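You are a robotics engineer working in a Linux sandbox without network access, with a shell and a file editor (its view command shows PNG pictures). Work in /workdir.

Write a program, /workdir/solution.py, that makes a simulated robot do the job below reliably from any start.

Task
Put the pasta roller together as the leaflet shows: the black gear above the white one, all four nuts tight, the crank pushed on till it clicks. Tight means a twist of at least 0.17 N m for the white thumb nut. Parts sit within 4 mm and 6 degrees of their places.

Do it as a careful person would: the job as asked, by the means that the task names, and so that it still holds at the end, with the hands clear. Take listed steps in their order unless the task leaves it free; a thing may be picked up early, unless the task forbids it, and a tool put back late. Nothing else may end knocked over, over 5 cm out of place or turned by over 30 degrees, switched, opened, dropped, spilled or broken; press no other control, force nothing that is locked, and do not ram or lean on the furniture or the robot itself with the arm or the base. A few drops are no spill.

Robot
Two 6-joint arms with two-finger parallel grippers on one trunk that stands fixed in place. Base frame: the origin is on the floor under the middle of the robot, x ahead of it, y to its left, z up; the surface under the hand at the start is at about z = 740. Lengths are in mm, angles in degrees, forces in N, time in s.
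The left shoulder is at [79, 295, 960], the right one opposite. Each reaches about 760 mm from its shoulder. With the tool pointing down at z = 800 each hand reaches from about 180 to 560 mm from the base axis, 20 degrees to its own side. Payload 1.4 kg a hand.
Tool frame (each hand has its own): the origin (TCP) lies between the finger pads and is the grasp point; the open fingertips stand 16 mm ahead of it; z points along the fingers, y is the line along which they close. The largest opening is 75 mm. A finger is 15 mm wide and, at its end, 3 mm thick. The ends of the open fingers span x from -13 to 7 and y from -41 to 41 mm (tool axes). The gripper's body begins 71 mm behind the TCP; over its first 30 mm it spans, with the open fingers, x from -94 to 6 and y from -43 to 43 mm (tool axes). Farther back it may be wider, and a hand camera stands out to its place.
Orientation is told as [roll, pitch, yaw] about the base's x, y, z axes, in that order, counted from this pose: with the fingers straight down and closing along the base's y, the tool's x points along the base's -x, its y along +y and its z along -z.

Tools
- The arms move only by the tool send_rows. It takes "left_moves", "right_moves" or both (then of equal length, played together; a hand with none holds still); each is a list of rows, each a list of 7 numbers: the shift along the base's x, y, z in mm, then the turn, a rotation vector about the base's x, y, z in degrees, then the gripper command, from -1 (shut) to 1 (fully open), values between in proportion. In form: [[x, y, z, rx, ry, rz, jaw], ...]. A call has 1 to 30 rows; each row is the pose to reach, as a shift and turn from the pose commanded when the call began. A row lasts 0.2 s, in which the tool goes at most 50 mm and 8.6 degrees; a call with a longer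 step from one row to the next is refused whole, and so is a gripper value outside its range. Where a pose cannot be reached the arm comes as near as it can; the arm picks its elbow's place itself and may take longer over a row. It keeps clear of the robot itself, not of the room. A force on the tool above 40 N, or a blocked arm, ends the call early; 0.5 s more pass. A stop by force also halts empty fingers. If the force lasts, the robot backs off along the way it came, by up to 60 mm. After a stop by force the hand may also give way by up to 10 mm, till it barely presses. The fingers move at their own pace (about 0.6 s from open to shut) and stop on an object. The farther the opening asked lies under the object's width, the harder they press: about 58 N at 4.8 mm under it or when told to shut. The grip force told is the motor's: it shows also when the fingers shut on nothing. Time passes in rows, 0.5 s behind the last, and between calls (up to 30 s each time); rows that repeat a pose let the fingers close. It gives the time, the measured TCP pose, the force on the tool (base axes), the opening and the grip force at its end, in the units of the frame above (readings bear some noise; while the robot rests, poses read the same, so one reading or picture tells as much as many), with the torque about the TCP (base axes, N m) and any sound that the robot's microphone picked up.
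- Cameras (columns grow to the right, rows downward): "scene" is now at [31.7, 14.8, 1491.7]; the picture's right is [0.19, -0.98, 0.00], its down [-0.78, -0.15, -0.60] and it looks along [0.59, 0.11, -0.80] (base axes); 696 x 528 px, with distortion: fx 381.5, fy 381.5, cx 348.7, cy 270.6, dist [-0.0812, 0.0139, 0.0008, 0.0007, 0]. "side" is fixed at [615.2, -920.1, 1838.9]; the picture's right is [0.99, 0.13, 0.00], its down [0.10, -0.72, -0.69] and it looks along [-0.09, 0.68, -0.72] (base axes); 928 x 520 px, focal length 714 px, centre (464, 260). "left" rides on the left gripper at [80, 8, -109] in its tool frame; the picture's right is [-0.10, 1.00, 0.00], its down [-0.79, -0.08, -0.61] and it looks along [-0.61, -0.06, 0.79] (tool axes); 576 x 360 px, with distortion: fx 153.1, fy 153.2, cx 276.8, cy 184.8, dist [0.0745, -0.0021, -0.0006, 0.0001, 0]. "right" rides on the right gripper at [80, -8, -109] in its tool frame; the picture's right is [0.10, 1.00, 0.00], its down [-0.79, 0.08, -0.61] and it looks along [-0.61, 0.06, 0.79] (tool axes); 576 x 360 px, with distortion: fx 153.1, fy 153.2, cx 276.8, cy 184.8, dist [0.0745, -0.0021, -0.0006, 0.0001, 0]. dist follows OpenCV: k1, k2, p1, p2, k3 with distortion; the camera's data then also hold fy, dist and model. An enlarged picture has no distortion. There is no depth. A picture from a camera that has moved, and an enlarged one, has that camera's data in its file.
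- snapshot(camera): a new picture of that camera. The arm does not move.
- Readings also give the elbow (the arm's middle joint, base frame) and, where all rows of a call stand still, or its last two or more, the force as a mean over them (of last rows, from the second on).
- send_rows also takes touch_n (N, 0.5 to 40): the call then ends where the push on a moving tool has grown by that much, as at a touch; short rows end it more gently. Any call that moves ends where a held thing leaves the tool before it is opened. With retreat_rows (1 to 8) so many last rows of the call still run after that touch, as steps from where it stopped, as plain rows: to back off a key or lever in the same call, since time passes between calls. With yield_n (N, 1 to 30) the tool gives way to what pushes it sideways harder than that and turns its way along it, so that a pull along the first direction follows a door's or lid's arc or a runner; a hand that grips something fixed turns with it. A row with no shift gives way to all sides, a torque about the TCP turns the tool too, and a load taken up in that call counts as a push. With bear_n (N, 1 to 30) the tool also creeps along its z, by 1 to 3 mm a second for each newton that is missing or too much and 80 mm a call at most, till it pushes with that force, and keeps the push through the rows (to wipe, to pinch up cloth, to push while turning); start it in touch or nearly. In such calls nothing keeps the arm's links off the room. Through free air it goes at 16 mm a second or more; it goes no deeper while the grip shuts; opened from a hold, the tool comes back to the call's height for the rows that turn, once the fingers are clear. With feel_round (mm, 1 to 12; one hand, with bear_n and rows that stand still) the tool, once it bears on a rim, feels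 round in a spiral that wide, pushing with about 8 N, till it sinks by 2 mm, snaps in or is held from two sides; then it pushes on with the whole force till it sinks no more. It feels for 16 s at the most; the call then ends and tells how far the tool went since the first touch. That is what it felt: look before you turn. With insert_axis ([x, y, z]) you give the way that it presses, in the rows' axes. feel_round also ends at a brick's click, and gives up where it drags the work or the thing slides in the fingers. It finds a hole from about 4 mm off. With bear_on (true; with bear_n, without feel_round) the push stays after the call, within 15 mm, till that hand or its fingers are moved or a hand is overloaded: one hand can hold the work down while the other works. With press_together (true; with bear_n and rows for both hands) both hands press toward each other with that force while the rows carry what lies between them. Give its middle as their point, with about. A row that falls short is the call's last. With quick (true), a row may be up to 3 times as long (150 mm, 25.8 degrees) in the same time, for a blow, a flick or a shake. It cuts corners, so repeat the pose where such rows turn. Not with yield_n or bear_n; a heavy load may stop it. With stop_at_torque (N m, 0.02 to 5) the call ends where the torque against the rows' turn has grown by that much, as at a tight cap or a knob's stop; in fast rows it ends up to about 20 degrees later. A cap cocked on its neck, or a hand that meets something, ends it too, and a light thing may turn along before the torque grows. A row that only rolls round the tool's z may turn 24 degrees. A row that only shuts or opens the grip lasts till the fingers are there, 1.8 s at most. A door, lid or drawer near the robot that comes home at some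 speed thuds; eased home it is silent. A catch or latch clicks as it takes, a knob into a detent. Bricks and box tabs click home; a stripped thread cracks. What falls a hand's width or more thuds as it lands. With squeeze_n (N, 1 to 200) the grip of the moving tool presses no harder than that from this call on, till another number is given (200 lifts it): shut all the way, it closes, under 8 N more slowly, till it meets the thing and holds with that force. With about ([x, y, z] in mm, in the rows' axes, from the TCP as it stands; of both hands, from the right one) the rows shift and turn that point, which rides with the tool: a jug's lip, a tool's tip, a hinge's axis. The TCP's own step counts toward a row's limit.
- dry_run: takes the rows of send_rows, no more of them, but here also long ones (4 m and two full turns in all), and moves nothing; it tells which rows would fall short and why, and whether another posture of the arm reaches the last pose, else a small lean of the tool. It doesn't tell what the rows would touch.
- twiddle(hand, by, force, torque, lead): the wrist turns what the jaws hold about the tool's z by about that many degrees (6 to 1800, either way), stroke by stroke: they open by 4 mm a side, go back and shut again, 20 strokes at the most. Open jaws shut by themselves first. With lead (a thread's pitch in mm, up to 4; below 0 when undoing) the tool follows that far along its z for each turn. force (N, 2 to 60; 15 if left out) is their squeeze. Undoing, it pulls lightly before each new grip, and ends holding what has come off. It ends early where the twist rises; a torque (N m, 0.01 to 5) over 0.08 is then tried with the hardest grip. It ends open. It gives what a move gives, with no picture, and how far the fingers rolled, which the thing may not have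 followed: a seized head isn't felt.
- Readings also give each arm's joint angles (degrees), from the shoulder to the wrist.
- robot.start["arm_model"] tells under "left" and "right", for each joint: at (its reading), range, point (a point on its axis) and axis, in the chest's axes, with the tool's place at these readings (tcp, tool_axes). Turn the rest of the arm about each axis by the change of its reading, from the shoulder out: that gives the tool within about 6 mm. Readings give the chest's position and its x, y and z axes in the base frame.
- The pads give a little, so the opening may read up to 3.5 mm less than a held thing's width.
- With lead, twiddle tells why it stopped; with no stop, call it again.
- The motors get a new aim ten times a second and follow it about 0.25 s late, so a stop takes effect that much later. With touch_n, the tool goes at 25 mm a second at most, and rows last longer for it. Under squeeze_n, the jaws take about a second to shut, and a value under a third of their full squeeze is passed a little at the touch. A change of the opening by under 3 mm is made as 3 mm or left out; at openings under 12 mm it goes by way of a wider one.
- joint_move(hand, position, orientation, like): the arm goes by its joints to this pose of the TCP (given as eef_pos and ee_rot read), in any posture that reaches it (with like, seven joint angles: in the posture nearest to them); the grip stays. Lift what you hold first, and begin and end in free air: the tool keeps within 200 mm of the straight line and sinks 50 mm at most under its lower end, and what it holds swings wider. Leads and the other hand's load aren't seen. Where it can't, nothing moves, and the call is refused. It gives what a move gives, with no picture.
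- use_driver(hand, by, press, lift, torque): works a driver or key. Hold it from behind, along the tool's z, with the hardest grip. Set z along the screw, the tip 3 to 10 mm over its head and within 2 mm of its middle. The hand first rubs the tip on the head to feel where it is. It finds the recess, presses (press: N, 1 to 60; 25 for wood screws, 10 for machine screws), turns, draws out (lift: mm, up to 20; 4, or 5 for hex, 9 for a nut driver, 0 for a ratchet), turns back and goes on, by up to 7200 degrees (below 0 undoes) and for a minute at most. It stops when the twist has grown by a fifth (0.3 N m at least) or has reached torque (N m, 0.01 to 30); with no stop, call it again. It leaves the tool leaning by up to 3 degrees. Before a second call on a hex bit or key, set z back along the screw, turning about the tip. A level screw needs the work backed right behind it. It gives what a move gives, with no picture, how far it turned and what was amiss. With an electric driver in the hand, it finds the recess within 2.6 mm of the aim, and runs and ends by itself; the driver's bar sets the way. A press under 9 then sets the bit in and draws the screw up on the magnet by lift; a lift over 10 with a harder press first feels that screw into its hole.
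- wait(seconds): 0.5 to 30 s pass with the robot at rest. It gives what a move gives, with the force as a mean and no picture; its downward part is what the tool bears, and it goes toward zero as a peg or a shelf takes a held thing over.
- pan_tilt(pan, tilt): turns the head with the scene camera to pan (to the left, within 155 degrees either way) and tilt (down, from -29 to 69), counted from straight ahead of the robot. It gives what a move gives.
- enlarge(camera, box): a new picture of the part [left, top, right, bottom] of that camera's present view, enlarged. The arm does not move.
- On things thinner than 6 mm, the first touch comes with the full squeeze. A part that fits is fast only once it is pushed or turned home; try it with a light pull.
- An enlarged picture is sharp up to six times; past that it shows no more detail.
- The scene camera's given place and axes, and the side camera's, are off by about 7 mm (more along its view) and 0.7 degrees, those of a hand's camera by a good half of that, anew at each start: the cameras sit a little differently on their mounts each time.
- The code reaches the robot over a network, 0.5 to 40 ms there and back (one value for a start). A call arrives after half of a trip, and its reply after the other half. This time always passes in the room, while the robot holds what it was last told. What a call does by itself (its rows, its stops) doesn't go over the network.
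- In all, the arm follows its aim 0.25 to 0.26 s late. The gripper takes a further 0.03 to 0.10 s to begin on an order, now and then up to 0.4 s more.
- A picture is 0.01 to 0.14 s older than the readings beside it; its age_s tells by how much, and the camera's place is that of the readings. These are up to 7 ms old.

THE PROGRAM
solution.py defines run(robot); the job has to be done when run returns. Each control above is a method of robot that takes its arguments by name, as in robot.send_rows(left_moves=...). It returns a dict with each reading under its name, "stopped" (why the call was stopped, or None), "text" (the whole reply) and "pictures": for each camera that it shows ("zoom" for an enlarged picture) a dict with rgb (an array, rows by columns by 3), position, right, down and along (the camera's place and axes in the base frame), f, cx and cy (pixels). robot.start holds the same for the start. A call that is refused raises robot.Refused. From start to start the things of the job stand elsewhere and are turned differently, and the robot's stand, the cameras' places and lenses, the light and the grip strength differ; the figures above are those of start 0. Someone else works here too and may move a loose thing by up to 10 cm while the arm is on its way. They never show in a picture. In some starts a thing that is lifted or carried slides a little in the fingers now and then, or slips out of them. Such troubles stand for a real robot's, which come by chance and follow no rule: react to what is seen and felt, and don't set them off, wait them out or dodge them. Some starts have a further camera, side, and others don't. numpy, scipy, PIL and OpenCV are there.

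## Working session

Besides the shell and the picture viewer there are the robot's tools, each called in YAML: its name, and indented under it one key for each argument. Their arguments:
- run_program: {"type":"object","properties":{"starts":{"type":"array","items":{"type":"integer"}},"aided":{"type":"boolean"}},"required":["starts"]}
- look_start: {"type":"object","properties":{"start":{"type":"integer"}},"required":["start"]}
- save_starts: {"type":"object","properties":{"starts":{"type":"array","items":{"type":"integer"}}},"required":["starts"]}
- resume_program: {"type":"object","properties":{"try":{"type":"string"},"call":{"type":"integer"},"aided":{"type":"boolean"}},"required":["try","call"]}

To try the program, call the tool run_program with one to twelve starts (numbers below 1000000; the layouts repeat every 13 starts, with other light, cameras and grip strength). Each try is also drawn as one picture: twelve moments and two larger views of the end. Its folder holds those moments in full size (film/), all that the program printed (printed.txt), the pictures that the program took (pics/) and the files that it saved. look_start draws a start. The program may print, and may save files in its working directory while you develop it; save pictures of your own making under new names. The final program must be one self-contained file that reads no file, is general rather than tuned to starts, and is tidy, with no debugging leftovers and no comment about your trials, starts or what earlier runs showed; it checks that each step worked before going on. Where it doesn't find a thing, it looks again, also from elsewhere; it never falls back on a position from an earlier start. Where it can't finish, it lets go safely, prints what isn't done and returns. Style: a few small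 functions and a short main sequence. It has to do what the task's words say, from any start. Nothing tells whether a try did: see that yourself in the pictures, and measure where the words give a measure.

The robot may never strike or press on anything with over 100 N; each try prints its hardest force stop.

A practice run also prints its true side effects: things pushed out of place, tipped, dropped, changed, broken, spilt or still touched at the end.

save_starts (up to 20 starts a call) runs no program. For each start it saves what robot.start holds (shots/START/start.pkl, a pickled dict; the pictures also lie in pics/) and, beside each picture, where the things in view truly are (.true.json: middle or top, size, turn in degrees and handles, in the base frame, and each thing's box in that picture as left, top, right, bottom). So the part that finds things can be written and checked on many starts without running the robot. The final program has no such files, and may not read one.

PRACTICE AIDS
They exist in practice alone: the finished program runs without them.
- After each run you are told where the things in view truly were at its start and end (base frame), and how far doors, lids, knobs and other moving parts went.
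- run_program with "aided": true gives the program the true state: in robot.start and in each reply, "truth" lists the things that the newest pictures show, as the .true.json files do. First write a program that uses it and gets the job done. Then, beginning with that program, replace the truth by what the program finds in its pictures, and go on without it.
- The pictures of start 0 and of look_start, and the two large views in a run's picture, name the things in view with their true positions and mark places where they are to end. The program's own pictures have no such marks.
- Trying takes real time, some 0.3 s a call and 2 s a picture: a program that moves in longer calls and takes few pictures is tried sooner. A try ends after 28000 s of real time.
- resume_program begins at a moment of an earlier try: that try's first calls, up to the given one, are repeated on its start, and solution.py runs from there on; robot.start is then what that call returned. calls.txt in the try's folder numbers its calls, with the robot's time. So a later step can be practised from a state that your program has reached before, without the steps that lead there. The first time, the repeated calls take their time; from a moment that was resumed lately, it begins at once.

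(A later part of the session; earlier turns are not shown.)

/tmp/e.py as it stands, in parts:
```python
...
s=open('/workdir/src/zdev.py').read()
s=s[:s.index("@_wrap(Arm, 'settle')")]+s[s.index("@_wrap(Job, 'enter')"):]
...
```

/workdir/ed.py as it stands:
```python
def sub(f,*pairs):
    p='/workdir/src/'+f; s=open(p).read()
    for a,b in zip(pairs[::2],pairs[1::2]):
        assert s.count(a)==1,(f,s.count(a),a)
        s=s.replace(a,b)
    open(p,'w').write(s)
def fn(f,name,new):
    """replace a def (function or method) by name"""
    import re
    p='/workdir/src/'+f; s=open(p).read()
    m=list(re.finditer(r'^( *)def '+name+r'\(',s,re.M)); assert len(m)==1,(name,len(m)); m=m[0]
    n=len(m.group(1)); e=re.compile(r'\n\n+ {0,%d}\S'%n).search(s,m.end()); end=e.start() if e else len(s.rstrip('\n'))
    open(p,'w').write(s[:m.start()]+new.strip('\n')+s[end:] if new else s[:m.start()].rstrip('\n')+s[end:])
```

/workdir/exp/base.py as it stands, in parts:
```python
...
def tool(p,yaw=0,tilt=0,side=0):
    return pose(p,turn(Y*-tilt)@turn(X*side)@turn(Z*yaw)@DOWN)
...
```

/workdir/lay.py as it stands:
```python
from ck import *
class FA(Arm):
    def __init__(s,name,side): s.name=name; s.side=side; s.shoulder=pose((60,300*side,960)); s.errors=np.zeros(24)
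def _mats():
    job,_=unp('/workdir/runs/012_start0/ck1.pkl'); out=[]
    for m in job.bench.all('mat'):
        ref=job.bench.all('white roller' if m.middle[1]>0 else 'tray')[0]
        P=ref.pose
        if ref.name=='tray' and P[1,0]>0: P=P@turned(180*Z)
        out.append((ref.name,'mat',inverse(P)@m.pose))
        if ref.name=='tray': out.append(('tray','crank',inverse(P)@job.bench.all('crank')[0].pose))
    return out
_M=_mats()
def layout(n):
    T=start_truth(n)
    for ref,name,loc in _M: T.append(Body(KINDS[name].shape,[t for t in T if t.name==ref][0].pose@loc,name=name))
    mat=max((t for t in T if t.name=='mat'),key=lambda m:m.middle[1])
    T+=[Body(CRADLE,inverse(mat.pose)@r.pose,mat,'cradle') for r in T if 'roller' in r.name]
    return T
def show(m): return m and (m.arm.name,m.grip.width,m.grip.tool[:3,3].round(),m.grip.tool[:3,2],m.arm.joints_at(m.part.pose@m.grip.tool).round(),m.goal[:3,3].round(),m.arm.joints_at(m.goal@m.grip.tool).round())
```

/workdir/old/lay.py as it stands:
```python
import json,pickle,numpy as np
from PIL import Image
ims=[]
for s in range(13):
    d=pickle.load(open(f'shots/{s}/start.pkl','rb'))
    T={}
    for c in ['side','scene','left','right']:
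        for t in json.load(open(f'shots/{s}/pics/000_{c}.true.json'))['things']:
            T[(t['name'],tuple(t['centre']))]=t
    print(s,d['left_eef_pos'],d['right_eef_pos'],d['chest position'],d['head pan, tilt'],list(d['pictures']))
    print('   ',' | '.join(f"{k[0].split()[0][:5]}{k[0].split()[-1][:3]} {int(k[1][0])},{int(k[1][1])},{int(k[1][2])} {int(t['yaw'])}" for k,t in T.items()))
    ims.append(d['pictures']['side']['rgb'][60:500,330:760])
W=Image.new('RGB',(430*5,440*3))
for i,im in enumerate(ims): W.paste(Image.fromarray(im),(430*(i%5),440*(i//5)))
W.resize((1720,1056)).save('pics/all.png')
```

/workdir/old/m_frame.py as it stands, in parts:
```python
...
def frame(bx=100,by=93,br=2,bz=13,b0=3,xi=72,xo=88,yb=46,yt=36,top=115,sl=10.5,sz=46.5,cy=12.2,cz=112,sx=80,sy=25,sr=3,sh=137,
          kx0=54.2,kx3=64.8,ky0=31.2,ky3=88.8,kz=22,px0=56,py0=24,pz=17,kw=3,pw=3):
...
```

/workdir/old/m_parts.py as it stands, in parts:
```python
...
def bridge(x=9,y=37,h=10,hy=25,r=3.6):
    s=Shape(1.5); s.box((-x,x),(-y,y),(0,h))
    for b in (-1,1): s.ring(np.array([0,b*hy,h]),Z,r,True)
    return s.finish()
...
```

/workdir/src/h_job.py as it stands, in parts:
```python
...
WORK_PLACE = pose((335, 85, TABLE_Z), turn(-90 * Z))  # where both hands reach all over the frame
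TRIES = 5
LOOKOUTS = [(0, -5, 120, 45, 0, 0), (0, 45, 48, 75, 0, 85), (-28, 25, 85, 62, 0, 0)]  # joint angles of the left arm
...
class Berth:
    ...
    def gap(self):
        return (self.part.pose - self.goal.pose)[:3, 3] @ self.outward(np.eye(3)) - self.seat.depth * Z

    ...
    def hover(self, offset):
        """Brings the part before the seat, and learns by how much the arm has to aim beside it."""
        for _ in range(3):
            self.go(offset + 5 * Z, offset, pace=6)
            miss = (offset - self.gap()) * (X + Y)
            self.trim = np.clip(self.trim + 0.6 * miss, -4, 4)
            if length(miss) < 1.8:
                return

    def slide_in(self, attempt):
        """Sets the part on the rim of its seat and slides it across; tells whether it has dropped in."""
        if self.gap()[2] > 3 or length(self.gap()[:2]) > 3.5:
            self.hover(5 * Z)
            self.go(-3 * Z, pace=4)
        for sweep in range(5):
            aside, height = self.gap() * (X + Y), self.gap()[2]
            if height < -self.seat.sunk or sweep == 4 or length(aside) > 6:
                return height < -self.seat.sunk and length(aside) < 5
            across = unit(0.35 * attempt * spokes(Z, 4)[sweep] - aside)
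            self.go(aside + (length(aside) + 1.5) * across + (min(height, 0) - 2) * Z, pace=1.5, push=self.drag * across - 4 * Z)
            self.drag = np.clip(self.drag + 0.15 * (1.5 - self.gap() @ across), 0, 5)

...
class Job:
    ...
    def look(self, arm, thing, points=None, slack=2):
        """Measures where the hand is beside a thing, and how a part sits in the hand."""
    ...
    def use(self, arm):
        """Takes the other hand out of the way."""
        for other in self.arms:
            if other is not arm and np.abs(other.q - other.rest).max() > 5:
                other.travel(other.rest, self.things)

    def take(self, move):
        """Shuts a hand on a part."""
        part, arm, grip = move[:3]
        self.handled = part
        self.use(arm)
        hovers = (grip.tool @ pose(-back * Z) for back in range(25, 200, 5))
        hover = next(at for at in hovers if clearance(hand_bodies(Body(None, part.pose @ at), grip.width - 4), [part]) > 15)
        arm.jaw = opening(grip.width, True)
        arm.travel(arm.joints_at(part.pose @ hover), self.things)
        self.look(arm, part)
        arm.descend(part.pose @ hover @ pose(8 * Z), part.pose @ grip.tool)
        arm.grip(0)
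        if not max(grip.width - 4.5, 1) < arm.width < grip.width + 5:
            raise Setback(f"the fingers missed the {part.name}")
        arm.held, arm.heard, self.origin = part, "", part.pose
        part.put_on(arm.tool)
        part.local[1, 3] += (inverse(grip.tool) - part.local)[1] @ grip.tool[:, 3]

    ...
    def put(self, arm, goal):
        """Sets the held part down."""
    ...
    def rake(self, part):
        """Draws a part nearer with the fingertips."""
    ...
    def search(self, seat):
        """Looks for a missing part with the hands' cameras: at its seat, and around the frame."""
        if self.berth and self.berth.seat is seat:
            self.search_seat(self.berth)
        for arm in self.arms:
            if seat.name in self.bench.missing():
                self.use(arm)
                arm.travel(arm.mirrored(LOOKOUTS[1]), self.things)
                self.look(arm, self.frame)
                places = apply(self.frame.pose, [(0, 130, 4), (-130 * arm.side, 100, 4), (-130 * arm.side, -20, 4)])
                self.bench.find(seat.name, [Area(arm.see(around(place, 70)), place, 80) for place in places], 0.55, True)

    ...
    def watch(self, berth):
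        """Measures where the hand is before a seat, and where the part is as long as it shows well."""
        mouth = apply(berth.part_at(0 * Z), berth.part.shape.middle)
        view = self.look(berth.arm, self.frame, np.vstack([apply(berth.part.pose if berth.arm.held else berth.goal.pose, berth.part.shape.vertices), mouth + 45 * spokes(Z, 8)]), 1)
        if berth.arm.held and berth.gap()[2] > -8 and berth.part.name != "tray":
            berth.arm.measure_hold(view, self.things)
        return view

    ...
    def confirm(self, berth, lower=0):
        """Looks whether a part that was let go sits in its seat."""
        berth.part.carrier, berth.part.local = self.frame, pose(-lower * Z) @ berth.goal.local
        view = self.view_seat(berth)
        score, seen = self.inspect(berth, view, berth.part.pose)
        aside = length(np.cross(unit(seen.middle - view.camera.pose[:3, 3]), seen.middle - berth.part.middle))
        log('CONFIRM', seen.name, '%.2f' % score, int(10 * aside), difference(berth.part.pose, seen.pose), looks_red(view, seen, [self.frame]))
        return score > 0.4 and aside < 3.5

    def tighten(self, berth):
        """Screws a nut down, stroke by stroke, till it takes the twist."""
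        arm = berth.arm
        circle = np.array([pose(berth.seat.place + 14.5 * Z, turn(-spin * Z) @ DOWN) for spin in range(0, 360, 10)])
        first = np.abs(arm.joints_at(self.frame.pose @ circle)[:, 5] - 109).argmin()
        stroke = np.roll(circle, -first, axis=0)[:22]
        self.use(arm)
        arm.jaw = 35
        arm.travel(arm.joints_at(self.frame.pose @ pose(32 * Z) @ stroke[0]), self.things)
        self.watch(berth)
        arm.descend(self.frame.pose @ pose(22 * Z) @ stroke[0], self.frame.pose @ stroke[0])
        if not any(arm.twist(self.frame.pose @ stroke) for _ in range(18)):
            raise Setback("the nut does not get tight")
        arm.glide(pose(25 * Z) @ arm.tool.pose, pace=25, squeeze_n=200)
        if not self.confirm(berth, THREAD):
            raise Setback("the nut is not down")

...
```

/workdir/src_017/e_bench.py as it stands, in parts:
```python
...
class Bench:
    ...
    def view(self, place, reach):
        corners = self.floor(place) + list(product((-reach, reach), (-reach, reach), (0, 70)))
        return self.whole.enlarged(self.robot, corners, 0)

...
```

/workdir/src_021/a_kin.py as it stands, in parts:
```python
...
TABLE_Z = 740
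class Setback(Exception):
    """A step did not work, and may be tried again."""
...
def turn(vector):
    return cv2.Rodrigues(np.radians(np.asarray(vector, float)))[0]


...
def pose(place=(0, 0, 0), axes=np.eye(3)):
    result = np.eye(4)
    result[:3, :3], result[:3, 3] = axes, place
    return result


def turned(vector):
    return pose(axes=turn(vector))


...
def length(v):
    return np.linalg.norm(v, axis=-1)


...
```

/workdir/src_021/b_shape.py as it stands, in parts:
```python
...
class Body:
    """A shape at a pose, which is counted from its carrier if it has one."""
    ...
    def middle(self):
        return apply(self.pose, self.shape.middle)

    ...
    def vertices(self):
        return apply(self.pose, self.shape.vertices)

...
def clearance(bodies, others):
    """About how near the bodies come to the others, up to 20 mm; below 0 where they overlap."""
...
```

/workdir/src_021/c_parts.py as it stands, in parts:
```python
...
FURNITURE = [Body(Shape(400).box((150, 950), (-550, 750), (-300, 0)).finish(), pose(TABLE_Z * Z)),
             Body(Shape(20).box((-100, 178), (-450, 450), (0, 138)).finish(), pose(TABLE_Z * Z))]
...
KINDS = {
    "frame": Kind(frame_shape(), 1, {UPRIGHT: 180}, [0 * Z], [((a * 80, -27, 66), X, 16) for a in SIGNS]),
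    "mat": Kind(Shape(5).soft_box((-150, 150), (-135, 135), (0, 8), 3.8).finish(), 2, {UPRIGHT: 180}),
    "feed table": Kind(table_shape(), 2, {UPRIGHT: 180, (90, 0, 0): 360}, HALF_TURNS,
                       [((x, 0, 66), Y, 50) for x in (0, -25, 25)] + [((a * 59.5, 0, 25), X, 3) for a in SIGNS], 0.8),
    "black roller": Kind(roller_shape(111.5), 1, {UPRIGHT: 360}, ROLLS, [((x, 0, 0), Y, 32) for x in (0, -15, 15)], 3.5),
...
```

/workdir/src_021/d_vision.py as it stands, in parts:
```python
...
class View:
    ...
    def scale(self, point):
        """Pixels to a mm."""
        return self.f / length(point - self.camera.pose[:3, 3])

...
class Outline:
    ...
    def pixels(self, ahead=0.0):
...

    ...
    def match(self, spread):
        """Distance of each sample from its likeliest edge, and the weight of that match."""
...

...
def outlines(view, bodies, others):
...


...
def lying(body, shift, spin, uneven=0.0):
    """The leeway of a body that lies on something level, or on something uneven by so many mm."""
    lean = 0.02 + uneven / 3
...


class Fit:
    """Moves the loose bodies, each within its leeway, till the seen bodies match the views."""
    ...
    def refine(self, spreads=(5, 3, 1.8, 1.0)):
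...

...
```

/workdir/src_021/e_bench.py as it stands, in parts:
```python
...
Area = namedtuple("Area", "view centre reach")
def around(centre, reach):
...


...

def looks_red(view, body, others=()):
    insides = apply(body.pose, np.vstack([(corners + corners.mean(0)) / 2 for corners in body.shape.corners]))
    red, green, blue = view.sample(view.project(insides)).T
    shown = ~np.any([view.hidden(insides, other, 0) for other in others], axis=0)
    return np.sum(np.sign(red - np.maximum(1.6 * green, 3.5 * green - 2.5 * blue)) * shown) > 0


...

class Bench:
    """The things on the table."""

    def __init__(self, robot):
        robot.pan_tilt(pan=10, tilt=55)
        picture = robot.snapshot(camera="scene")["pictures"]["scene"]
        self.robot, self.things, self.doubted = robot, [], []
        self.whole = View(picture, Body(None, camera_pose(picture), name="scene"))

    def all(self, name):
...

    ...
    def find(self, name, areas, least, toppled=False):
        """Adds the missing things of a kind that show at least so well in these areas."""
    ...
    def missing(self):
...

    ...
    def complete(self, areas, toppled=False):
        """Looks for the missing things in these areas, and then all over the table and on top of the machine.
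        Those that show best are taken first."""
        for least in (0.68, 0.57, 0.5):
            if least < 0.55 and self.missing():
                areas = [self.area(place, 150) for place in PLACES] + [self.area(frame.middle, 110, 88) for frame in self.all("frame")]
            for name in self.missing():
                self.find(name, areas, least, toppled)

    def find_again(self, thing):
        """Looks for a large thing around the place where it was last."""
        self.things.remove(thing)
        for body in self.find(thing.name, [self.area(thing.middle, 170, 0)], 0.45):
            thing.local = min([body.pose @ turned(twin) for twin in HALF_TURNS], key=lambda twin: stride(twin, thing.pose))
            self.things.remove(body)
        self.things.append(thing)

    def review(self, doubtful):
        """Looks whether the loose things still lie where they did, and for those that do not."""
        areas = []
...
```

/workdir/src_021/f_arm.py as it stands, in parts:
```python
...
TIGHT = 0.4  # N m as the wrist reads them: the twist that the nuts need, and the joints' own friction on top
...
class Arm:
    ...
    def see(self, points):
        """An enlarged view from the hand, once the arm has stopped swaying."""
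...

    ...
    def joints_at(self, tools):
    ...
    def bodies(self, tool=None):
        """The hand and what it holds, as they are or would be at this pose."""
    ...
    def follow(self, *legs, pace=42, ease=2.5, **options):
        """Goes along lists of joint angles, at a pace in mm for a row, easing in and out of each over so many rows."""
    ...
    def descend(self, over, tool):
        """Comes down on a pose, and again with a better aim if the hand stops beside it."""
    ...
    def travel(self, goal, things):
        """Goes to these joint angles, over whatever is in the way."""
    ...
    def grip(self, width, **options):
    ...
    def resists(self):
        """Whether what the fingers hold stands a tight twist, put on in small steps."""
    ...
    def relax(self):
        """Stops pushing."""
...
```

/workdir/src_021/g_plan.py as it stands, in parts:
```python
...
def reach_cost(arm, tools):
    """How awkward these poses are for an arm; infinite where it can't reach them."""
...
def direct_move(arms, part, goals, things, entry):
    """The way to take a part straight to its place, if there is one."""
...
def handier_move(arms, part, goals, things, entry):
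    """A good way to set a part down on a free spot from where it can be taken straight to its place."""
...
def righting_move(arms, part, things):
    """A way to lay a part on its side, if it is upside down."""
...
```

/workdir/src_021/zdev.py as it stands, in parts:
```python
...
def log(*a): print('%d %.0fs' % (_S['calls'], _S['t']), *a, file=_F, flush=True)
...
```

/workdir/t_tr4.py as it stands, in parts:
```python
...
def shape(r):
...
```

```bash
cd /workdir && for s in 30 34; do echo == $s; awk '/STEP 16/,/STEP 17/' runs/021_start$s/log.txt | awk '/CONFIRM/{c++} c>=1' | grep -E " go |CONF|TWIST" | sed -e 's/  */ /g' -e 's/\[ /[/g' | cut -c1-150 | head -16; done; for s in 35; do echo == $s; awk '/STEP 15/,/STEP 17/' runs/021_start$s/log.txt | awk '/CONFIRM/{c++} c>=1' | grep -E " go |CONF|TWIST" | sed -e 's/  */ /g' -e 's/\[ /[/g' | cut -c1-150 | head -24; done
```

```text
== 30
603 1155s CONFIRM nut 0.84 0 [-0.22 0.17 -0.41 0.21 0.4 -0.01] False
604 1162s go r 24 [322. 5. 917.] err [-1.6 1.2 -3.5] dq [0.09 0.15 0.51 -0.6 0.47 0.29] sd [1. 1. 1. -1. -0. 1.] w 34.7 F [0. -1. 2.] M 0.0
607 1165s go r 7 [322. 5. 885.] err [-1.2 0.4 -3.1] dq [-0.1 0.07 0.52 -0.59 0.65 0.22] sd [1. 1. 1. -1. -1. -1.] w 34.7 F [0. -1. 2.] M 0.01
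608 1167s go r 8 [323. 5. 888.] err [-1.6 0. -2.9] dq [-0.04 -0.02 0.62 -0.64 0.6 -0.24] sd [0. 1. 1. -1. -1. -1.] w 34.7 F [0. 0. 2.] M 0.0
609 1168s go r 2 [322. 5. 885.] err [-1.3 0.7 -2.4] dq [-0.01 0.18 0.19 -0.28 0.57 -0.06] sd [1. 1. -1. -0. -1. -0.] w 34.7 F [1. -0. 0.] M -0.02
611 1173s go r 12 [322. 5. 885.] err [1.9 -0.8 -2.5] dq [0.26 0.64 -0.63 0.21 -1.3 0.84] sd [-1. -1. 1. -1. 1. -1.] w 22.2 F [4. 2. 2.] M 0.17
613 1177s go r 12 [322. 5. 885.] err [0.3 0.4 1.1] dq [0.07 -0.57 0.66 -0.83 -0.15 -0.25] sd [-1. -1. 1. -1. -1. 1.] w 35.5 F [3. 4. 0.] M -0.03
615 1181s go r 12 [322. 5. 885.] err [0.3 0.8 -0. ] dq [0.33 0.57 -0.99 0.86 -0.69 -0.13] sd [-1. -1. 1. -1. 1. -1.] w 22.6 F [5. 4. 2.] M 0.09
617 1185s go r 12 [322. 5. 885.] err [1.4 -0.1 1.3] dq [-0.11 -0.55 0.58 -0.79 -0.17 -0.07] sd [-1. -1. 1. -1. -1. 1.] w 34.7 F [-1. -0. -0.] M -0.04
619 1189s go r 12 [322. 5. 885.] err [0.1 1.2 0.5] dq [0.34 0.49 -0.97 0.83 -0.56 -0.13] sd [-1. -1. 1. -1. 1. -1.] w 22.6 F [4. 5. 3.] M 0.08
621 1194s go r 12 [322. 5. 885.] err [0.9 0.7 1.4] dq [0.04 -0.42 0.35 -0.61 -0.2 -0.12] sd [-1. -1. 1. -1. -1. 1.] w 34.7 F [1. 3. -1.] M -0.03
623 1198s go r 12 [322. 5. 885.] err [0.9 0.1 0.3] dq [0.23 0.44 -0.88 0.8 -0.76 -0.12] sd [-1. -1. 1. -1. 1. -1.] w 22.6 F [0. 0. 2.] M 0.05
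625 1202s go r 12 [322. 5. 885.] err [0.9 1. 1.3] dq [0.09 -0.48 0.49 -0.81 -0.26 -0.06] sd [-1. -1. 1. -1. -1. 1.] w 34.3 F [1. 4. 1.] M -0.05
627 1206s go r 12 [322. 5. 885.] err [0.5 0.7 0.4] dq [0.38 0.43 -0.9 0.84 -0.87 -0.47] sd [-1. -1. 1. -1. 1. -1.] w 22.2 F [3. 4. 3.] M 0.06
629 1211s go r 12 [322. 5. 885.] err [0.6 0.5 0.8] dq [0.07 -0.36 0.42 -0.62 -0.23 -0.15] sd [-1. -1. 1. -1. -1. 1.] w 35.5 F [2. 4. 0.] M -0.07
631 1215s go r 12 [322. 5. 885.] err [0.6 0.6 -0.4] dq [0.27 0.46 -0.73 0.63 -0.67 -0.46] sd [-1. -1. 1. -1. 1. -1.] w 22.6 F [4. 4. 3.] M 0.1
== 34
644 1258s CONFIRM nut 0.79 1 [-0.6 0.33 -1.16 -0.82 0.65 0. ] False
645 1265s go r 27 [320. 15. 918.] err [-4.2 1. -3.7] dq [0.19 0.06 0.58 -0.41 1.05 -0.89] sd [1. 1. 1. -1. 1. 1.] w 34.9 F [2. 1. 1.] M -0.04
648 1268s go r 7 [320. 15. 885.] err [-4.3 0.4 -0.8] dq [0.19 -0.48 0.79 -0.43 0.91 -0.7 ] sd [1. 1. 1. -1. -1. 1.] w 34.9 F [1. 0. 2.] M 0.03
649 1270s go r 8 [323. 15. 886.] err [-1.6 0.7 -1.4] dq [-0.05 0.15 -0.03 -0.07 0.84 -0.85] sd [-1. 1. 1. -1. -1. 1.] w 34.9 F [-1. 0. 1.] M 0.0
650 1271s go r 3 [320. 15. 885.] err [-2.6 1.9 -0.2] dq [0.11 -0.28 0.34 -0.45 0.93 -0.65] sd [1. -1. 1. -1. -1. 1.] w 34.9 F [2. 0. -0.] M 0.04
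652 1275s go r 12 [319. 15. 884.] err [2.5 -1.6 -1.2] dq [0.56 0.22 -0.45 0.58 -2.44 -2.03] sd [-1. -1. 1. -1. -1. -1.] w 22.4 F [4. 3. 2.] M 0.06
654 1279s go r 12 [320. 15. 885.] err [-2. 1.1 1.9] dq [-0.06 -0.59 0.32 -0.35 1.04 -1.06] sd [-1. -1. 1. -1. 1. 1.] w 35.5 F [1. 2. -1.] M -0.05
656 1283s go r 12 [320. 15. 885.] err [2.5 -2. 1.2] dq [0.45 -0.19 -0.34 0.61 -2.27 -1.84] sd [-1. -1. 1. -1. -1. -1.] w 22.6 F [5. 5. 3.] M 0.06
658 1287s go r 12 [320. 15. 885.] err [-2.4 0.6 1.1] dq [-0.09 -0.65 0.59 -0.53 1.14 -1.03] sd [-1. -1. 1. -1. 1. 1.] w 34.7 F [2. 3. 0.] M -0.02
660 1291s go r 12 [320. 15. 885.] err [1.9 -1.2 0.3] dq [0.55 0.18 -0.71 0.91 -2.17 -1.86] sd [-1. -1. 1. -1. -1. -1.] w 22.4 F [6. 4. 2.] M 0.09
662 1295s go r 12 [320. 15. 885.] err [-3.7 2.8 0.7] dq [0.33 -0.46 0.42 -0.61 0.96 -1.36] sd [-1. -1. 1. -1. 1. 1.] w 35.5 F [-1. -1. -1.] M -0.05
664 1299s go r 12 [320. 15. 885.] err [4. -2.9 0.5] dq [0.38 0.32 -1.04 1.19 -2.68 -1.73] sd [-1. -1. 1. -1. -1. -1.] w 22.3 F [5. 5. 2.] M 0.09
666 1303s go r 12 [320. 15. 885.] err [-3.8 2.7 1.1] dq [0.29 -0.5 0.39 -0.5 1.05 -1.21] sd [-1. -1. 1. -1. 1. 1.] w 35.4 F [1. 4. 1.] M -0.05
668 1307s go r 12 [320. 15. 885.] err [2.9 -2.1 0.5] dq [0.52 0.07 -0.63 0.84 -2.57 -1.84] sd [-1. -1. 1. -1. -1. -1.] w 22.3 F [2. 0. 1.] M 0.07
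670 1311s go r 12 [320. 15. 885.] err [-3.3 1.4 2.4] dq [0.1 -0.59 0.18 -0.08 1.12 -1.52] sd [-1. -1. 1. -1. 1. 1.] w 35.2 F [4. 5. 1.] M -0.03
672 1315s go r 12 [320. 15. 885.] err [3.7 -2.4 1.5] dq [0.38 0.01 -0.76 0.93 -2.47 -1.79] sd [-1. -1. 1. -1. -1. -1.] w 22.3 F [5. 3. 4.] M 0.07
== 35
543 1026s CONFIRM nut 0.82 2 [-0.13 -0.44 -0.21 -1.65 0.27 -0.02] False
544 1030s go r 13 [369. 10. 918.] err [1.8 -1.6 -4.4] dq [-0.34 0.49 0.21 -0.19 -0.04 1.05] sd [-1. 1. 1. -1. 1. 1.] w 34.8 F [2. 3. 2.] M -0.04
547 1034s go r 7 [369. 10. 885.] err [1.4 -1.1 -2.2] dq [-0.25 0.51 -0.32 0.34 -0.07 0.95] sd [1. 1. 1. -1. 1. -1.] w 34.8 F [0. -1. 2.] M 0.02
548 1036s go r 8 [367. 11. 887.] err [0.4 -1. -2.1] dq [-0.18 0.23 0.09 0.03 0.08 0.67] sd [1. 1. 1. -1. 1. -1.] w 34.8 F [0. -1. 1.] M -0.01
549 1037s go r 2 [369. 11. 885.] err [0.7 -0.1 -1.5] dq [-0.12 0.24 -0.07 -0.01 0.07 0.52] sd [1. -0. 1. -1. 0. -1.] w 34.8 F [1. 1. 0.] M -0.01
551 1041s go r 12 [369. 11. 885.] err [1.5 -0.3 -2.7] dq [-0.31 0.15 0.46 -1.01 0.44 1.43] sd [-1. -1. 1. -1. 1. -1.] w 22.4 F [3. 2. 4.] M 0.08
553 1045s go r 12 [369. 10. 885.] err [1.2 -2.7 -5.8] dq [-0.33 0.62 0.33 -0.16 -0.13 1.02] sd [-1. -1. 1. -1. -1. 1.] w 35.4 F [1. 3. -1.] M -0.04
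556 1047s TWIST 6 0.06 110.7 110.8 22.4
557 1048s go r 1 [371. 10. 880.] err [-0.2 -1.1 -0.4] dq [-0.14 -1. 1.75 -1.18 0.02 2.39] sd [1. 1. -1. 1. -1. -1.] w 22.7 F [-2. -4. 0.] M 0.51
557 1048s TWIST 12 0.51 106.9 104.1 22.7
557 1048s TWIST 18 0.51 106.9 104.1 22.7
557 1048s TWIST 24 0.51 106.9 104.1 22.7
560 1051s go r 4 [370. 8. 902.] err [-3. 0.3 -0.7] dq [0.16 -0.55 0.98 -0.67 0.49 -0.65] sd [0. -1. -1. 1. -1. -1.] w 34.8 F [-3. -3. -3.] M 0.02
561 1054s go r 11 [368. 15. 930.] err [-3. -1.4 -0.1] dq [-0.03 -0.88 1.34 -0.68 0.6 -0.63] sd [1. 1. -1. 1. -0. -1.] w 34.8 F [-1. -2. 0.] M 0.03
563 1055s CONFIRM nut 0.81 15 [-0.04 -0.69 4.21 -1.53 1. -0.08] False
564 1062s go r 29 [489. -279. 800.] err [-2.1 -1.4 0.6] dq [0.3 -0.31 0.16 0.54 -1.32 -0.82] sd [-1. 1. 1. -1. -1. -1.] w 42.7 F [3. 0. 1.] M 0.04
567 1066s go r 9 [489. -277. 770.] err [-2.2 0.1 -0.4] dq [0.27 -0.16 0.28 0.32 -0.74 -0.77] sd [-1. 1. 1. -1. 1. 1.] w 42.7 F [2. 0. -0.] M -0.02
570 1076s go r 38 [317. 9. 911.] err [-3.7 0.7 -1. ] dq [0.16 -1.5 2.36 -2.13 0.76 -0.6 ] sd [1. 1. 1. -1. 1. 1.] w 22.7 F [0. -0. 1.] M -0.01
573 1080s go r 10 [318. 7. 904.] err [-2.9 -0.3 -4.4] dq [0.13 -0.72 2.05 -1.92 0.37 -0.9 ] sd [-1. 1. 1. -1. 1. 1.] w 22.7 F [1. 2. 2.] M -0.02
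574 1082s go r 10 [320. 7. 904.] err [-3.3 -0.9 -3.5] dq [0.16 -0.9 2.14 -1.74 0.3 -0.62] sd [-1. 1. 1. -1. -1. 1.] w 22.7 F [-0. 0. 2.] M -0.04
575 1084s go r 5 [321. 8. 896.] err [-3.7 -1. 3.1] dq [0.19 -1.67 1.8 -1.12 0.31 -0.72] sd [-1. 1. -1. 1. -1. 1.] w 22.7 F [-3. -1. 1.] M 0.0
576 1087s go r 11 [323. 8. 897.] err [-4.5 -1.2 1.4] dq [0.25 -1.76 2.33 -1.6 0.3 -0.98] sd [-1. 1. -1. 1. -1. 1.] w 22.7 F [-4. -4. 4.] M -0.04
577 1089s go r 11 [322. 9. 896.] err [-2.8 -1.9 -4.2] dq [0.02 -0.57 1.82 -1.39 0.31 -0.7 ] sd [-1. 1. -1. 1. -1. 1.] w 22.7 F [-1. -1. 1.] M -0.1
578 1091s go r 3 [321. 8. 893.] err [-2.3 -0.8 -1.5] dq [-0.05 -0.32 0.79 -0.49 0.57 -0.59] sd [-0. 1. -1. 1. -1. 1.] w 22.7 F [0. -0. 5.] M -0.09
```

```bash
cd /workdir && python - <<'E'
import re,glob,collections,numpy as np
D=collections.defaultdict(list)
for f in glob.glob('runs/0[12][0189]_*/log.txt'):
    p=None
    for l in open(f):
        m=re.search(r' plan ([a-z ]+) \[.*?\] \(\'(\w+)\', ([\d.]+)',l)
        if m: p=(m.group(1),float(m.group(3)))
        m=re.search(r'grip [lr] 0 ([\d.]+)',l)
        if m and p: D[p].append(float(m.group(1))); p=None
for k,v in sorted(D.items()): print(k,len(v),np.round(np.array(sorted(v))[[0,1 if len(v)>1 else 0,len(v)//2,-2 if len(v)>1 else -1,-1]]-k[1],1))
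E
cat t_plan.py; cat mock.py | head -70
```

```text
('black roller', 32.0) 21 [-1.2 -1.  -0.8 -0.6 -0.5]
('block', 23.0) 99 [-0.7 -0.6 -0.3  0.   0. ]
('block', 28.0) 11 [-1.1 -1.1 -1.  -0.6 -0.5]
('bridge', 18.0) 55 [-18.   -1.2  -1.   -0.8  -0.7]
('crank', 7.0) 21 [-1.1 -1.  -0.9 -0.7 -0.6]
('feed table', 3.0) 12 [-3.  -3.  -3.  -1.3 -0.7]
('feed table', 50.0) 65 [-50.   -0.7  -0.4   2.4   2.9]
('frame', 16.0) 76 [-0.3 -0.3  0.   0.   0.2]
('nut', 23.5) 115 [-1.5 -1.4 -0.8 -0.5 -0.3]
('tray', 2.0) 11 [-0.1 -0.1  0.   0.2  0.2]
('tray', 46.0) 36 [-1.4 -1.2 -0.9  0.2  1.5]
('white roller', 32.0) 21 [-1.  -0.8 -0.6 -0.3 -0.3]
from lay import *
arms=[FA("left",1),FA("right",-1)]
for n in map(int,sys.argv[1:]):
    T=layout(n); F=[t for t in T if t.name=='frame'][0]; F.local=WORK_PLACE; print('start',n)
    for seat in SEATS:
        goals=[F.pose@pose(seat.place)@turned(tw) for tw in KINDS[seat.name].twins]; t=time.time()
        p=min((x for x in T if x.name==seat.name and not x.carrier),key=lambda x:x.middle[0])
        for k in range(3):
            if m:=direct_move(arms,p,goals,T,F.pose[:3,:3]@seat.axes@(seat.depth*Z)): print(' ',seat.name,*show(m),'%.1fs'%(time.time()-t)); p.local=m.goal; p.put_on(F); break
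            if m:=handier_move(arms,p,goals,T,F.pose[:3,:3]@seat.axes@(seat.depth*Z)): print('   stage',*show(m)); p.local=m.goal
            else:
                a=arms[int(p.middle[1]<0)]; tool,o=rake_pose(a,p); pull=rake_pull(a,p,o,T); p.local=pose(pull)@p.local; print('   rake',tilt_of(tool),length(pull),length((p.middle-a.shoulder[:3,3])[:2]),clearance([p],[t for t in T if t.name=='cradle']))
"""python mock.py LAYOUT [fail-rate]: runs the tidy program against an ideal robot, without vision."""
from lay import *
import dev,random,copy
n=int(sys.argv[1]); rate=float(sys.argv[2]) if len(sys.argv)>2 else 0; random.seed(n)
class R:
    class Refused(Exception): pass
    def __init__(s):
        s.start=pickle.load(open(f'shots/{n}/start.pkl','rb')); s.T={h:rd(s.start,h) for h in ('left','right')}; s.w={'left':75,'right':75}; s.t=0; s.n=0; s.k=0; s.pics=0
    def r(s,dt,stopped=None,text='',m=0):
        s.t+=dt; s.n+=1; d=dict(stopped=stopped,text=text,pictures={'scene':s.start['pictures']['scene'],'zoom':s.start['pictures']['left']})
        for h,T in s.T.items():
            d.update({h+'_eef_pos':T[:3,3].tolist(),h+'_ee_rot':Rotation.from_matrix(T[:3,:3]@DOWN).as_euler('xyz',degrees=True).tolist(),h+'_grip_width':s.w[h],h+'_moment':[0,0,m],h+'_contact_force':[0,0,0]})
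        return d
    def send_rows(s,**k):
        h='left' if 'left_moves' in k else 'right'; rows=np.array(k[h+'_moves']); assert len(rows)<=30 and abs(rows[:,6]).max()<=1
        P=[pose()]+[pose(r[:3],turn(r[3:6])) for r in rows]; f=3 if k.get('quick') else 1
        for a,b in zip(P,P[1:]): d=difference(a,b); assert length(d[:3])<=50*f and length(d[3:])<=8.6*f,d
        s.T[h]=pose(s.T[h][:3,3]+rows[-1,:3],P[-1][:3,:3]@s.T[h][:3,:3]); w=(rows[-1,6]+1)*37.5
        s.w[h]=w if w>0.01 else s.want
        s.k+='stop_at_torque' in k
        if 'stop_at_torque' in k and s.k%11==0: return s.r(3,'torque')
        return s.r(.2*len(rows)+.5,'random' if random.random()<rate else None,'heard: snap\n' if random.random()<.3 else '',0.5*(s.k%11==0 and s.k>0))
    def wait(s,seconds): return s.r(seconds)
    def joint_move(s,**k): return s.r(.7)
    def pan_tilt(s,**k): return s.r(1)
    def snapshot(s,**k): return s.r(0)
    def enlarge(s,**k): s.pics+=1; return s.r(0)
r=R(); dev.log=lambda *a:0
dev.STIFFNESS*=1e4; dev.TRAIL*=1e-3; dev.PLAY*=0
def init(s,views,seen,loose,others=()):
    assert all(isinstance(v,View) for v in views); s.loose=list(loose); s.priors=[b.local for b in loose]; s.hessian=block_diag(*[np.linalg.inv(x) for x in loose.values()])+np.eye(6*len(loose)); s.outlines=[]
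Fit.__init__=init; Fit.seek=lambda s,*a:s; Fit.refine=lambda s,*a:s; Fit.score=lambda s,*a:0.1 if random.random()<rate else .9
Bench.survey=lambda s:s.things.extend(layout(n))
Bench.review=lambda s,*a:None
_t=Job.take
def take(s,m): r.want=m.grip.width; _t(s,m)
Job.take=take
_i=Setback.__init__
Setback.__init__=lambda s,*a:(print('  SB',*a) if a[0]!='torque' else 0) or None
if hasattr(dev,'run'): dev.run(r)
else:
    job=Job(r)
    for k,st in enumerate(steps(job)): t=time.time(); st(); print(k,r.n,'%.0fs cpu %.0f;'%(r.t,time.time()-t),end=' ')
print('calls',r.n,'pics',r.pics,'time %.0f'%r.t)
```

```bash
cd /workdir && python - <<'E'
from ed import *
fn('f_arm.py','twist','''
    def screw(self, stroke):
        """Turns a nut along these poses, again and again, till it is tight. The fingers grip only at the right
        height: lower down they would catch on the bridge."""
        rise = 3
        for _ in range(22):
            way = self.joints_at(pose(rise * Z) @ stroke)
            self.follow(way[np.abs(way[:, 5] - self.q[5]).argmin()::-1], pace=135, quick=True)
            sag = (stroke[0] - self.tool.pose)[2, 3]
            if abs(sag) < 4.2 and self.twist(way):
                return
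            rise = np.clip(rise + 0.7 * sag, -4, 8)
        raise Setback("the nut does not get tight")

    def twist(self, way):
        """Grips a nut, turns it along these joint angles and lets go; tells whether it is tight."""
        tight = False
        self.grip(0, squeeze_n=45)
        if not 19 < self.width < 27:
            raise Setback("the fingers missed the nut")
        with suppress(Setback):
            self.follow(way[1:], pace=135, quick=True, push=-2 * Z, stop_at_torque=TIGHT)
        if self.reply["stopped"] or self.reply[self.name + "_moment"][2] > TIGHT / 2:
            self.grip(0)
            tight = self.resists()
            self.relax()
        self.grip(35)
        return tight
''')
sub('h_job.py','berth.seat.place + 14.5 * Z','berth.seat.place + 17.5 * Z',
'''        arm.travel(arm.joints_at(self.frame.pose @ pose(32 * Z) @ stroke[0]), self.things)
        self.watch(berth)
        arm.descend(self.frame.pose @ pose(22 * Z) @ stroke[0], self.frame.pose @ stroke[0])
        if not any(arm.twist(self.frame.pose @ stroke) for _ in range(18)):
            raise Setback("the nut does not get tight")
''','''        arm.travel(arm.joints_at(self.frame.pose @ pose(29 * Z) @ stroke[0]), self.things)
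        self.watch(berth)
        arm.descend(*[self.frame.pose @ pose(height * Z) @ stroke[0] for height in (21, 3)])
        arm.screw(self.frame.pose @ stroke)
''',
'''        return score > 0.4 and aside < 3.5
''','''        return score > 0.4 and aside < 3.5 and not (lower and (seen.middle - berth.part.middle)[2] > 3.3)
''',
'TRIES = 5','TRIES = 8',
'if not max(grip.width - 4.5, 1) < arm.width < grip.width + 5:','if arm.width < 1 or abs(arm.width - grip.width) > 3.5:',
'''        """Brings the part before the seat, and learns by how much the arm has to aim beside it."""
''','''        """Brings the part before the seat, and learns by how much the arm has to aim beside it."""
        self.drag = 1.0
''',
'if self.gap()[2] > 3 or length(self.gap()[:2]) > 3.5:','if self.gap()[2] > 3 or length(self.gap()[:2]) > 3.5 or attempt in (2, 4):')
E
grep -h CONFIRM runs/02[01]_*/log.txt | sed -e 's/black roller/roller/;s/white roller/roller/;s/feed table/table/' | python -c "
import sys,re,collections,numpy as np
np.set_printoptions(precision=1,suppress=True,linewidth=200)
D=collections.defaultdict(list)
for l in sys.stdin:
    w=l.split(); v=[float(x) for x in re.search(r'\[(.*)\]',l).group(1).split()]
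    D[w[3]].append([float(w[4]),float(w[5])/10]+v)
for k,v in D.items():
    v=np.array(v); print(k,len(v)); s=np.sort(v,0)
    for r in (0,1,len(v)//2,-2,-1): print('   ',s[r])
"
```

```text
tray 12
    [ 0.8  0.5 -0.8 -0.6 -1.  -0.3 -0.7 -0.2]
    [ 0.8  0.7 -0.7 -0.6 -0.8 -0.1 -0.2 -0.2]
    [ 0.9  0.8 -0.5 -0.4 -0.5  0.2  0.6 -0. ]
    [ 0.9  0.9  0.6  0.5 -0.3  0.3  0.8  0.1]
    [ 0.9  0.9  0.7  0.7 -0.1  0.7  0.8  0.1]
table 24
    [ 0.7  0.1 -2.3 -1.4 -1.9 -0.7 -0.4 -0.4]
    [ 0.7  0.1 -1.  -1.  -1.6 -0.7 -0.3 -0.2]
    [ 0.8  0.2  0.4  0.1 -0.6  0.1 -0.   0. ]
    [ 0.9  0.9  1.3  0.7 -0.3  0.8  0.2  0.3]
    [0.9 1.2 1.3 1.4 0.8 1.5 0.7 0.5]
block 48
    [ 0.5  0.  -1.  -1.7 -2.8 -3.6 -2.5 -0.9]
    [ 0.5  0.  -1.  -1.4 -1.4 -3.2 -2.2 -0.6]
    [ 0.7  0.3  0.   0.   0.9 -0.5  0.   0.1]
    [0.8 1.8 1.2 1.1 3.6 1.6 5.6 1. ]
    [0.8 1.8 1.4 1.5 4.7 2.2 6.  1.1]
roller 24
    [ 0.6  0.  -3.4 -0.6 -5.4 -0.1 -4.1 -1.3]
    [ 0.7  0.1 -2.9 -0.5  0.1 -0.1  0.7 -1. ]
    [ 0.8  0.7 -1.9 -0.3  1.7 -0.   1.6 -0.1]
    [ 0.8  2.2 -0.2  0.5  3.3  0.2  2.3  0.2]
    [0.9 2.8 0.2 1.3 4.1 0.2 2.4 0.5]
bridge 23
    [ 0.7  0.1 -0.4 -1.5 -1.2 -3.3 -4.5 -0.2]
    [ 0.7  0.1 -0.4 -1.1 -0.4 -2.1 -4.2 -0.2]
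    [ 0.8  0.6 -0.1  0.   0.8  0.  -0.5  0.3]
    [0.9 1.3 0.3 1.3 2.1 1.1 2.3 0.7]
    [0.9 1.5 0.7 1.4 3.3 1.3 4.1 1.1]
nut 88
    [ 0.7  0.  -1.5 -1.2 -2.2 -2.8 -2.1 -0.3]
    [ 0.7  0.  -0.9 -1.1 -1.9 -2.1 -1.9 -0.3]
    [ 0.8  0.3  0.   0.   0.4  0.1  0.2 -0. ]
    [0.8 2.1 0.9 1.2 4.5 2.2 2.2 0.7]
    [0.8 2.5 1.  1.7 5.9 2.3 2.2 0.7]
```

```bash
cd /workdir && python - <<'E'
from ed import *
sub('h_job.py','(seen.middle - berth.part.middle)[2] > 3.3','(seen.middle - berth.part.middle)[2] > 3')
sub('e_bench.py','''class Bench:
''','''def telling_matches(view, body, others):
    """How well those edges show that a body has only as it stands, and those that it would have only on its head."""
    ways = body, Body(body.shape, overturned(body))
    this, that = (Fit([view], [way], {way: lying(way, 1, 2, 2)}, others).refine((2, 1)).outlines[0] for way in ways)
    apart = length(this.pixels()[:, None] - that.pixels()) > 1.3 * view.scale(body.middle)
    return this.match(1.0)[1][apart.all(1)], that.match(1.0)[1][apart.all(0)]


class Bench:
''','''def looks_red(''','''def overturned(body):
    return body.pose @ pose(2 * body.shape.middle * Z, turn(180 * X))


def looks_red(''',
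'self.robot, self.things, self.doubted = robot, [], []','self.robot, self.things, self.doubted, self.strays = robot, [], [], []',
'''            for name in self.missing():
                self.find(name, areas, least, toppled)
''','''            for name in self.missing():
                for thing in self.find(name, areas, least, toppled):
                    if toppled:
                        self.look_closer(thing)

    def look_closer(self, thing):
        """Finds a thing anew in a close view, which tells best how it lies."""
        area = self.area(thing.middle, max(length(thing.shape.half), 40), thing.vertices[:, 2].min() - TABLE_Z)
        self.things.remove(thing)
        found = self.find(thing.name, [area], 0.45, True)
        self.things += [] if found else [thing]
        self.strays += found or [thing]
''')
fn('h_job.py','choose','''
    def check_way_up(self, move):
        """Whether a part that has strayed stands as it seems to, seen from two sides, and not on its head."""
        part, arm, grip = move[:3]
        over, *rolled = (pose(70 * Z) @ part.pose @ grip.tool @ turned(roll * Z) for roll in (0, -80, 80))
        upright, inverted, others = [0.5], [0.5], [thing for thing in self.things if thing is not part]
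        self.handled = part
        self.use(arm)
        for tool in (min(rolled, key=partial(reach_cost, arm)), over):
            if reach_cost(arm, tool) < np.inf and clearance(arm.bodies(tool), FURNITURE + others) > 10:
                arm.travel(arm.joints_at(tool), self.things)
                for matches, new in zip((upright, inverted), telling_matches(self.look(arm, part), part, others + arm.bodies()[:3])):
                    matches.extend(new)
        if np.mean(inverted) < np.mean(upright) + 0.1:
            return True
        part.local = overturned(part)
        return False

    def choose(self, seat):
        """The way to bring a loose part to its seat. A part that lies awkwardly is first put handy."""
        if seat.name in self.bench.missing():
            self.search(seat)
        parts = sorted((part for part in self.bench.all(seat.name) if not part.carrier), key=lambda part: part.middle[0])
        if not parts:
            raise Setback(f"no {seat.name} to be seen")
        goals = [self.frame.pose @ pose(seat.place) @ turned(twin) for twin in KINDS[seat.name].twins]
        entry = self.frame.pose[:3, :3] @ seat.axes @ (seat.depth * Z)
        unsure = parts[0] in self.bench.strays and seat.name in ("block", "nut")
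        for _ in range(9):
            if move := direct_move(self.arms, parts[0], goals, self.things, entry):
                if not unsure or self.check_way_up(move):
                    return move
            else:
                self.put_handy(parts, goals, entry)
        raise Setback(f"no way to take the {seat.name}")

    def put_handy(self, parts, goals, entry):
        """Moves the first of these parts, or one that is in its way, to where it is easier to take."""
        moves = (handier_move(self.arms, part, goals, self.things, entry) or righting_move(self.arms, part, self.things)
                 for part in parts if clearance([part], parts[:1]) < 20)
        if move := next(filter(None, moves), None):
            self.take(move)
            self.put(move.arm, move.goal)
        else:
            self.rake(parts[0])
''')
sub('h_job.py','''                self.bench.find(seat.name, [Area(arm.see(around(place, 70)), place, 80) for place in places], 0.55, True)''',
'''                areas = [Area(arm.see(around(place, 70)), place, 80) for place in places]
                self.bench.strays += self.bench.find(seat.name, areas, 0.55, True)''')
E
cat lay.py; (python t_plan.py 0 1 2 3 4 5 6 > /tmp/p_old_a.txt &  python t_plan.py 7 8 9 10 11 12 > /tmp/p_old_b.txt; wait); grep -c stage /tmp/p_old_?.txt; head -32 /tmp/p_old_a.txt | cut -c1-200
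```

```text
from ck import *
class FA(Arm):
    def __init__(s,name,side): s.name=name; s.side=side; s.shoulder=pose((60,300*side,960)); s.errors=np.zeros(24)
def _mats():
    job,_=unp('/workdir/runs/012_start0/ck1.pkl'); out=[]
    for m in job.bench.all('mat'):
        ref=job.bench.all('white roller' if m.middle[1]>0 else 'tray')[0]
        P=ref.pose
        if ref.name=='tray' and P[1,0]>0: P=P@turned(180*Z)
        out.append((ref.name,'mat',inverse(P)@m.pose))
        if ref.name=='tray': out.append(('tray','crank',inverse(P)@job.bench.all('crank')[0].pose))
    return out
_M=_mats()
def layout(n):
    T=start_truth(n)
    for ref,name,loc in _M: T.append(Body(KINDS[name].shape,[t for t in T if t.name==ref][0].pose@loc,name=name))
    mat=max((t for t in T if t.name=='mat'),key=lambda m:m.middle[1])
    T+=[Body(CRADLE,inverse(mat.pose)@r.pose,mat,'cradle') for r in T if 'roller' in r.name]
    return T
def show(m): return m and (m.arm.name,m.grip.width,m.grip.tool[:3,3].round(),m.grip.tool[:3,2],m.arm.joints_at(m.part.pose@m.grip.tool).round(),m.goal[:3,3].round(),m.arm.joints_at(m.goal@m.grip.tool).round())
/tmp/p_old_a.txt:33
/tmp/p_old_b.txt:29
start 0
   stage right 2 [54. -3. 23.] [ 0.    0.41 -0.91] [ 13.  64.  56.  37.  -6. -14.] [ 290. -100.  740.] [ 34.  34. 113.  31.  24.  85.]
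  tray left 46 [35.  0. 26.] [-0.  0. -1.] [-61.  54.  75.  51.  -0. -89.] [335.  85. 754.] [-39.  33. 111.  36.  -0. -51.] 3.9s
   stage left 50 [25.  0. 66.] [-0.1   0.1  -0.99] [ 11.  64.  47.  63.   5. -99.] [310. 500. 740.] [ 23.  19. 127.  29.   7. -83.]
  feed table left 50 [-25.   0.  66.] [-0.  0. -1.] [ 35.  22. 120.  38.   0. -95.] [395.  85. 754.] [-35.  38.  92.  51.   0. -55.] 2.7s
   stage left 50 [25.  0. 66.] [-0.19  0.41 -0.89] [   9.   70.   40.   44.    8. -101.] [320. 300. 740.] [-11.  38. 102.  56.  21.  11.]
  feed table left 50 [-25.   0.  66.] [-0.  0. -1.] [  0.  16. 130.  34.  -0.   0.] [275.  85. 754.] [-47.  21. 119.  41.   0. -43.] 4.9s
   stage right 28 [ 0.  0. 22.] [-0.  0. -1.] [ -4.  39. 103.  38.   0. -88.] [ 290. -100.  740.] [ 49.  29. 123.  28.  -0.  71.]
  block left 23 [ 0.  0. 34.] [ 0.  0. -1.] [-66.  54.  74.  52.  -0. -84.] [335. 165. 786.] [-23.  26. 111.  43.  -0.  23.] 1.6s
  block right 23 [ 0.  0. 34.] [ 0.  0. -1.] [ 11.  47.  84.  48.  -0. -13.] [335.   5. 786.] [ 44.  44.  80.  56.  -0. -44.] 0.1s
  white roller left 32 [-15.   0.   1.] [ 0.1   0.   -0.99] [  16.   40.  100.   42.   -6. -104.] [335.  85. 813.] [-39.  27. 110.  39.  -5. -50.] 0.2s
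  block right 23 [ 0.  2. 30.] [ 0.   -0.21 -0.98] [ 17.  65.  54.  72.   4. -19.] [335. 165. 820.] [ 67.  59.  49.  67. -11. 113.] 0.1s
  block right 23 [ 0.  0. 30.] [ 0.  0. -1.] [ 26.  58.  65.  57.  -0. -28.] [335.   5. 820.] [ 44.  42.  76.  61.  -0. -44.] 0.1s
  black roller left 32 [0. 0. 1.] [-0.  0. -1.] [ 10.  52.  78.  50.   0. -98.] [335.  85. 847.] [-43.  29.  99.  52.   0. -47.] 0.0s
   stage left 18 [-1.  0. 19.] [ 0.1   0.   -0.99] [  0.  64.  55.  55.   0. -88.] [320. 400. 740.] [ 11.  22. 137.  16.   2. -71.]
  bridge left 18 [  0. -20.  18.] [ 0.  0. -1.] [ 26.  24. 134.  22.  -0.  94.] [335. 165. 855.] [-24.  17. 110.  53.  -0.  24.] 1.6s
   rake 38.00000000000001 104.99999999999999 503.29489342120894 15.749774713671087
  bridge left 18 [ 0. 20. 18.] [ 0.  0. -1.] [  3.  65.  54.  61.  -0. -91.] [335.   5. 855.] [-45.  36.  82.  62.  -0.  45.] 0.7s
   stage right 23.5 [ 0. -0. 22.] [-0.  0. -1.] [ 7. 52. 78. 50. -0. 81.] [ 290. -100.  740.] [ 49.  29. 123.  28.  -0.  71.]
  nut left 23.5 [ 0.  0. 22.] [ 0.  0. -1.] [-66.  55.  74.  51.  -0. -84.] [360. 165. 871.] [-17.  12. 111.  57.  -0. 107.] 1.0s
   stage right 23.5 [ 0. -0. 22.] [-0.  0. -1.] [15. 56. 71. 53. -0. 73.] [ 290. -100.  740.] [ 49.  29. 123.  28.  -0.  71.]
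  nut left 23.5 [ 0.  0. 22.] [ 0.  0. -1.] [-66.  55.  74.  51.  -0. -84.] [310. 165. 871.] [-29.  15. 107.  57.  -0.  -1.] 1.0s
  nut right 23.5 [ 0. -0. 22.] [-0.  0. -1.] [  13.   54.   74.   52.   -0. -105.] [360.   5. 871.] [ 40.  40.  70.  70.  -0. -70.] 0.1s
  nut right 23.5 [ 0. -0. 22.] [-0.  0. -1.] [  20.   59.   64.   57.   -0. -112.] [310.   5. 871.] [57. 28. 89. 62.  0. 93.] 0.1s
  crank right 7 [20. 20.  8.] [ 0.    0.41 -0.91] [ 6. 64. 55. 37. -3. -8.] [335. -10. 846.] [ 45.  24. 104.  34. -17. -43.] 0.1s
start 1
   stage right 46 [ 1. -1. 25.] [-0.1   0.1  -0.99] [  14.   73.   39.   62.    5. -101.] [ 290. -100.  740.] [ 36.  38. 108.  39.   7.  -6.]
  tray left 46 [35.  0. 26.] [-0.  0. -1.] [-61.  54.  75.  51.  -0. -89.] [335.  85. 754.] [-39.  33. 111.  36.  -0. -51.] 3.8s
  feed table left 50 [ 0.  0. 66.] [-0.67  0.   -0.74] [12. 69. 38. 62. 41. 74.] [395.  85. 754.] [-22.  27. 115.  20. -38. -61.] 0.5s
   stage left 50 [25.  0. 66.] [-0.19  0.41 -0.89] [   9.   69.   43.   42.    7. -104.] [320. 300. 740.] [-11.  38. 102.  56.  21.  11.]
  feed table left 50 [-25.   0.  66.] [-0.  0. -1.] [  0.  16. 130.  34.  -0.   0.] [275.  85. 754.] [-47.  21. 119.  41.   0. -43.] 4.5s
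  block left 23 [ 0. -2. 34.] [ 0.    0.21 -0.98] [-45.  71.  38.  64.   9.  49.] [335. 165. 786.] [-26.  16. 124.  29.   5.  25.] 0.1s
```

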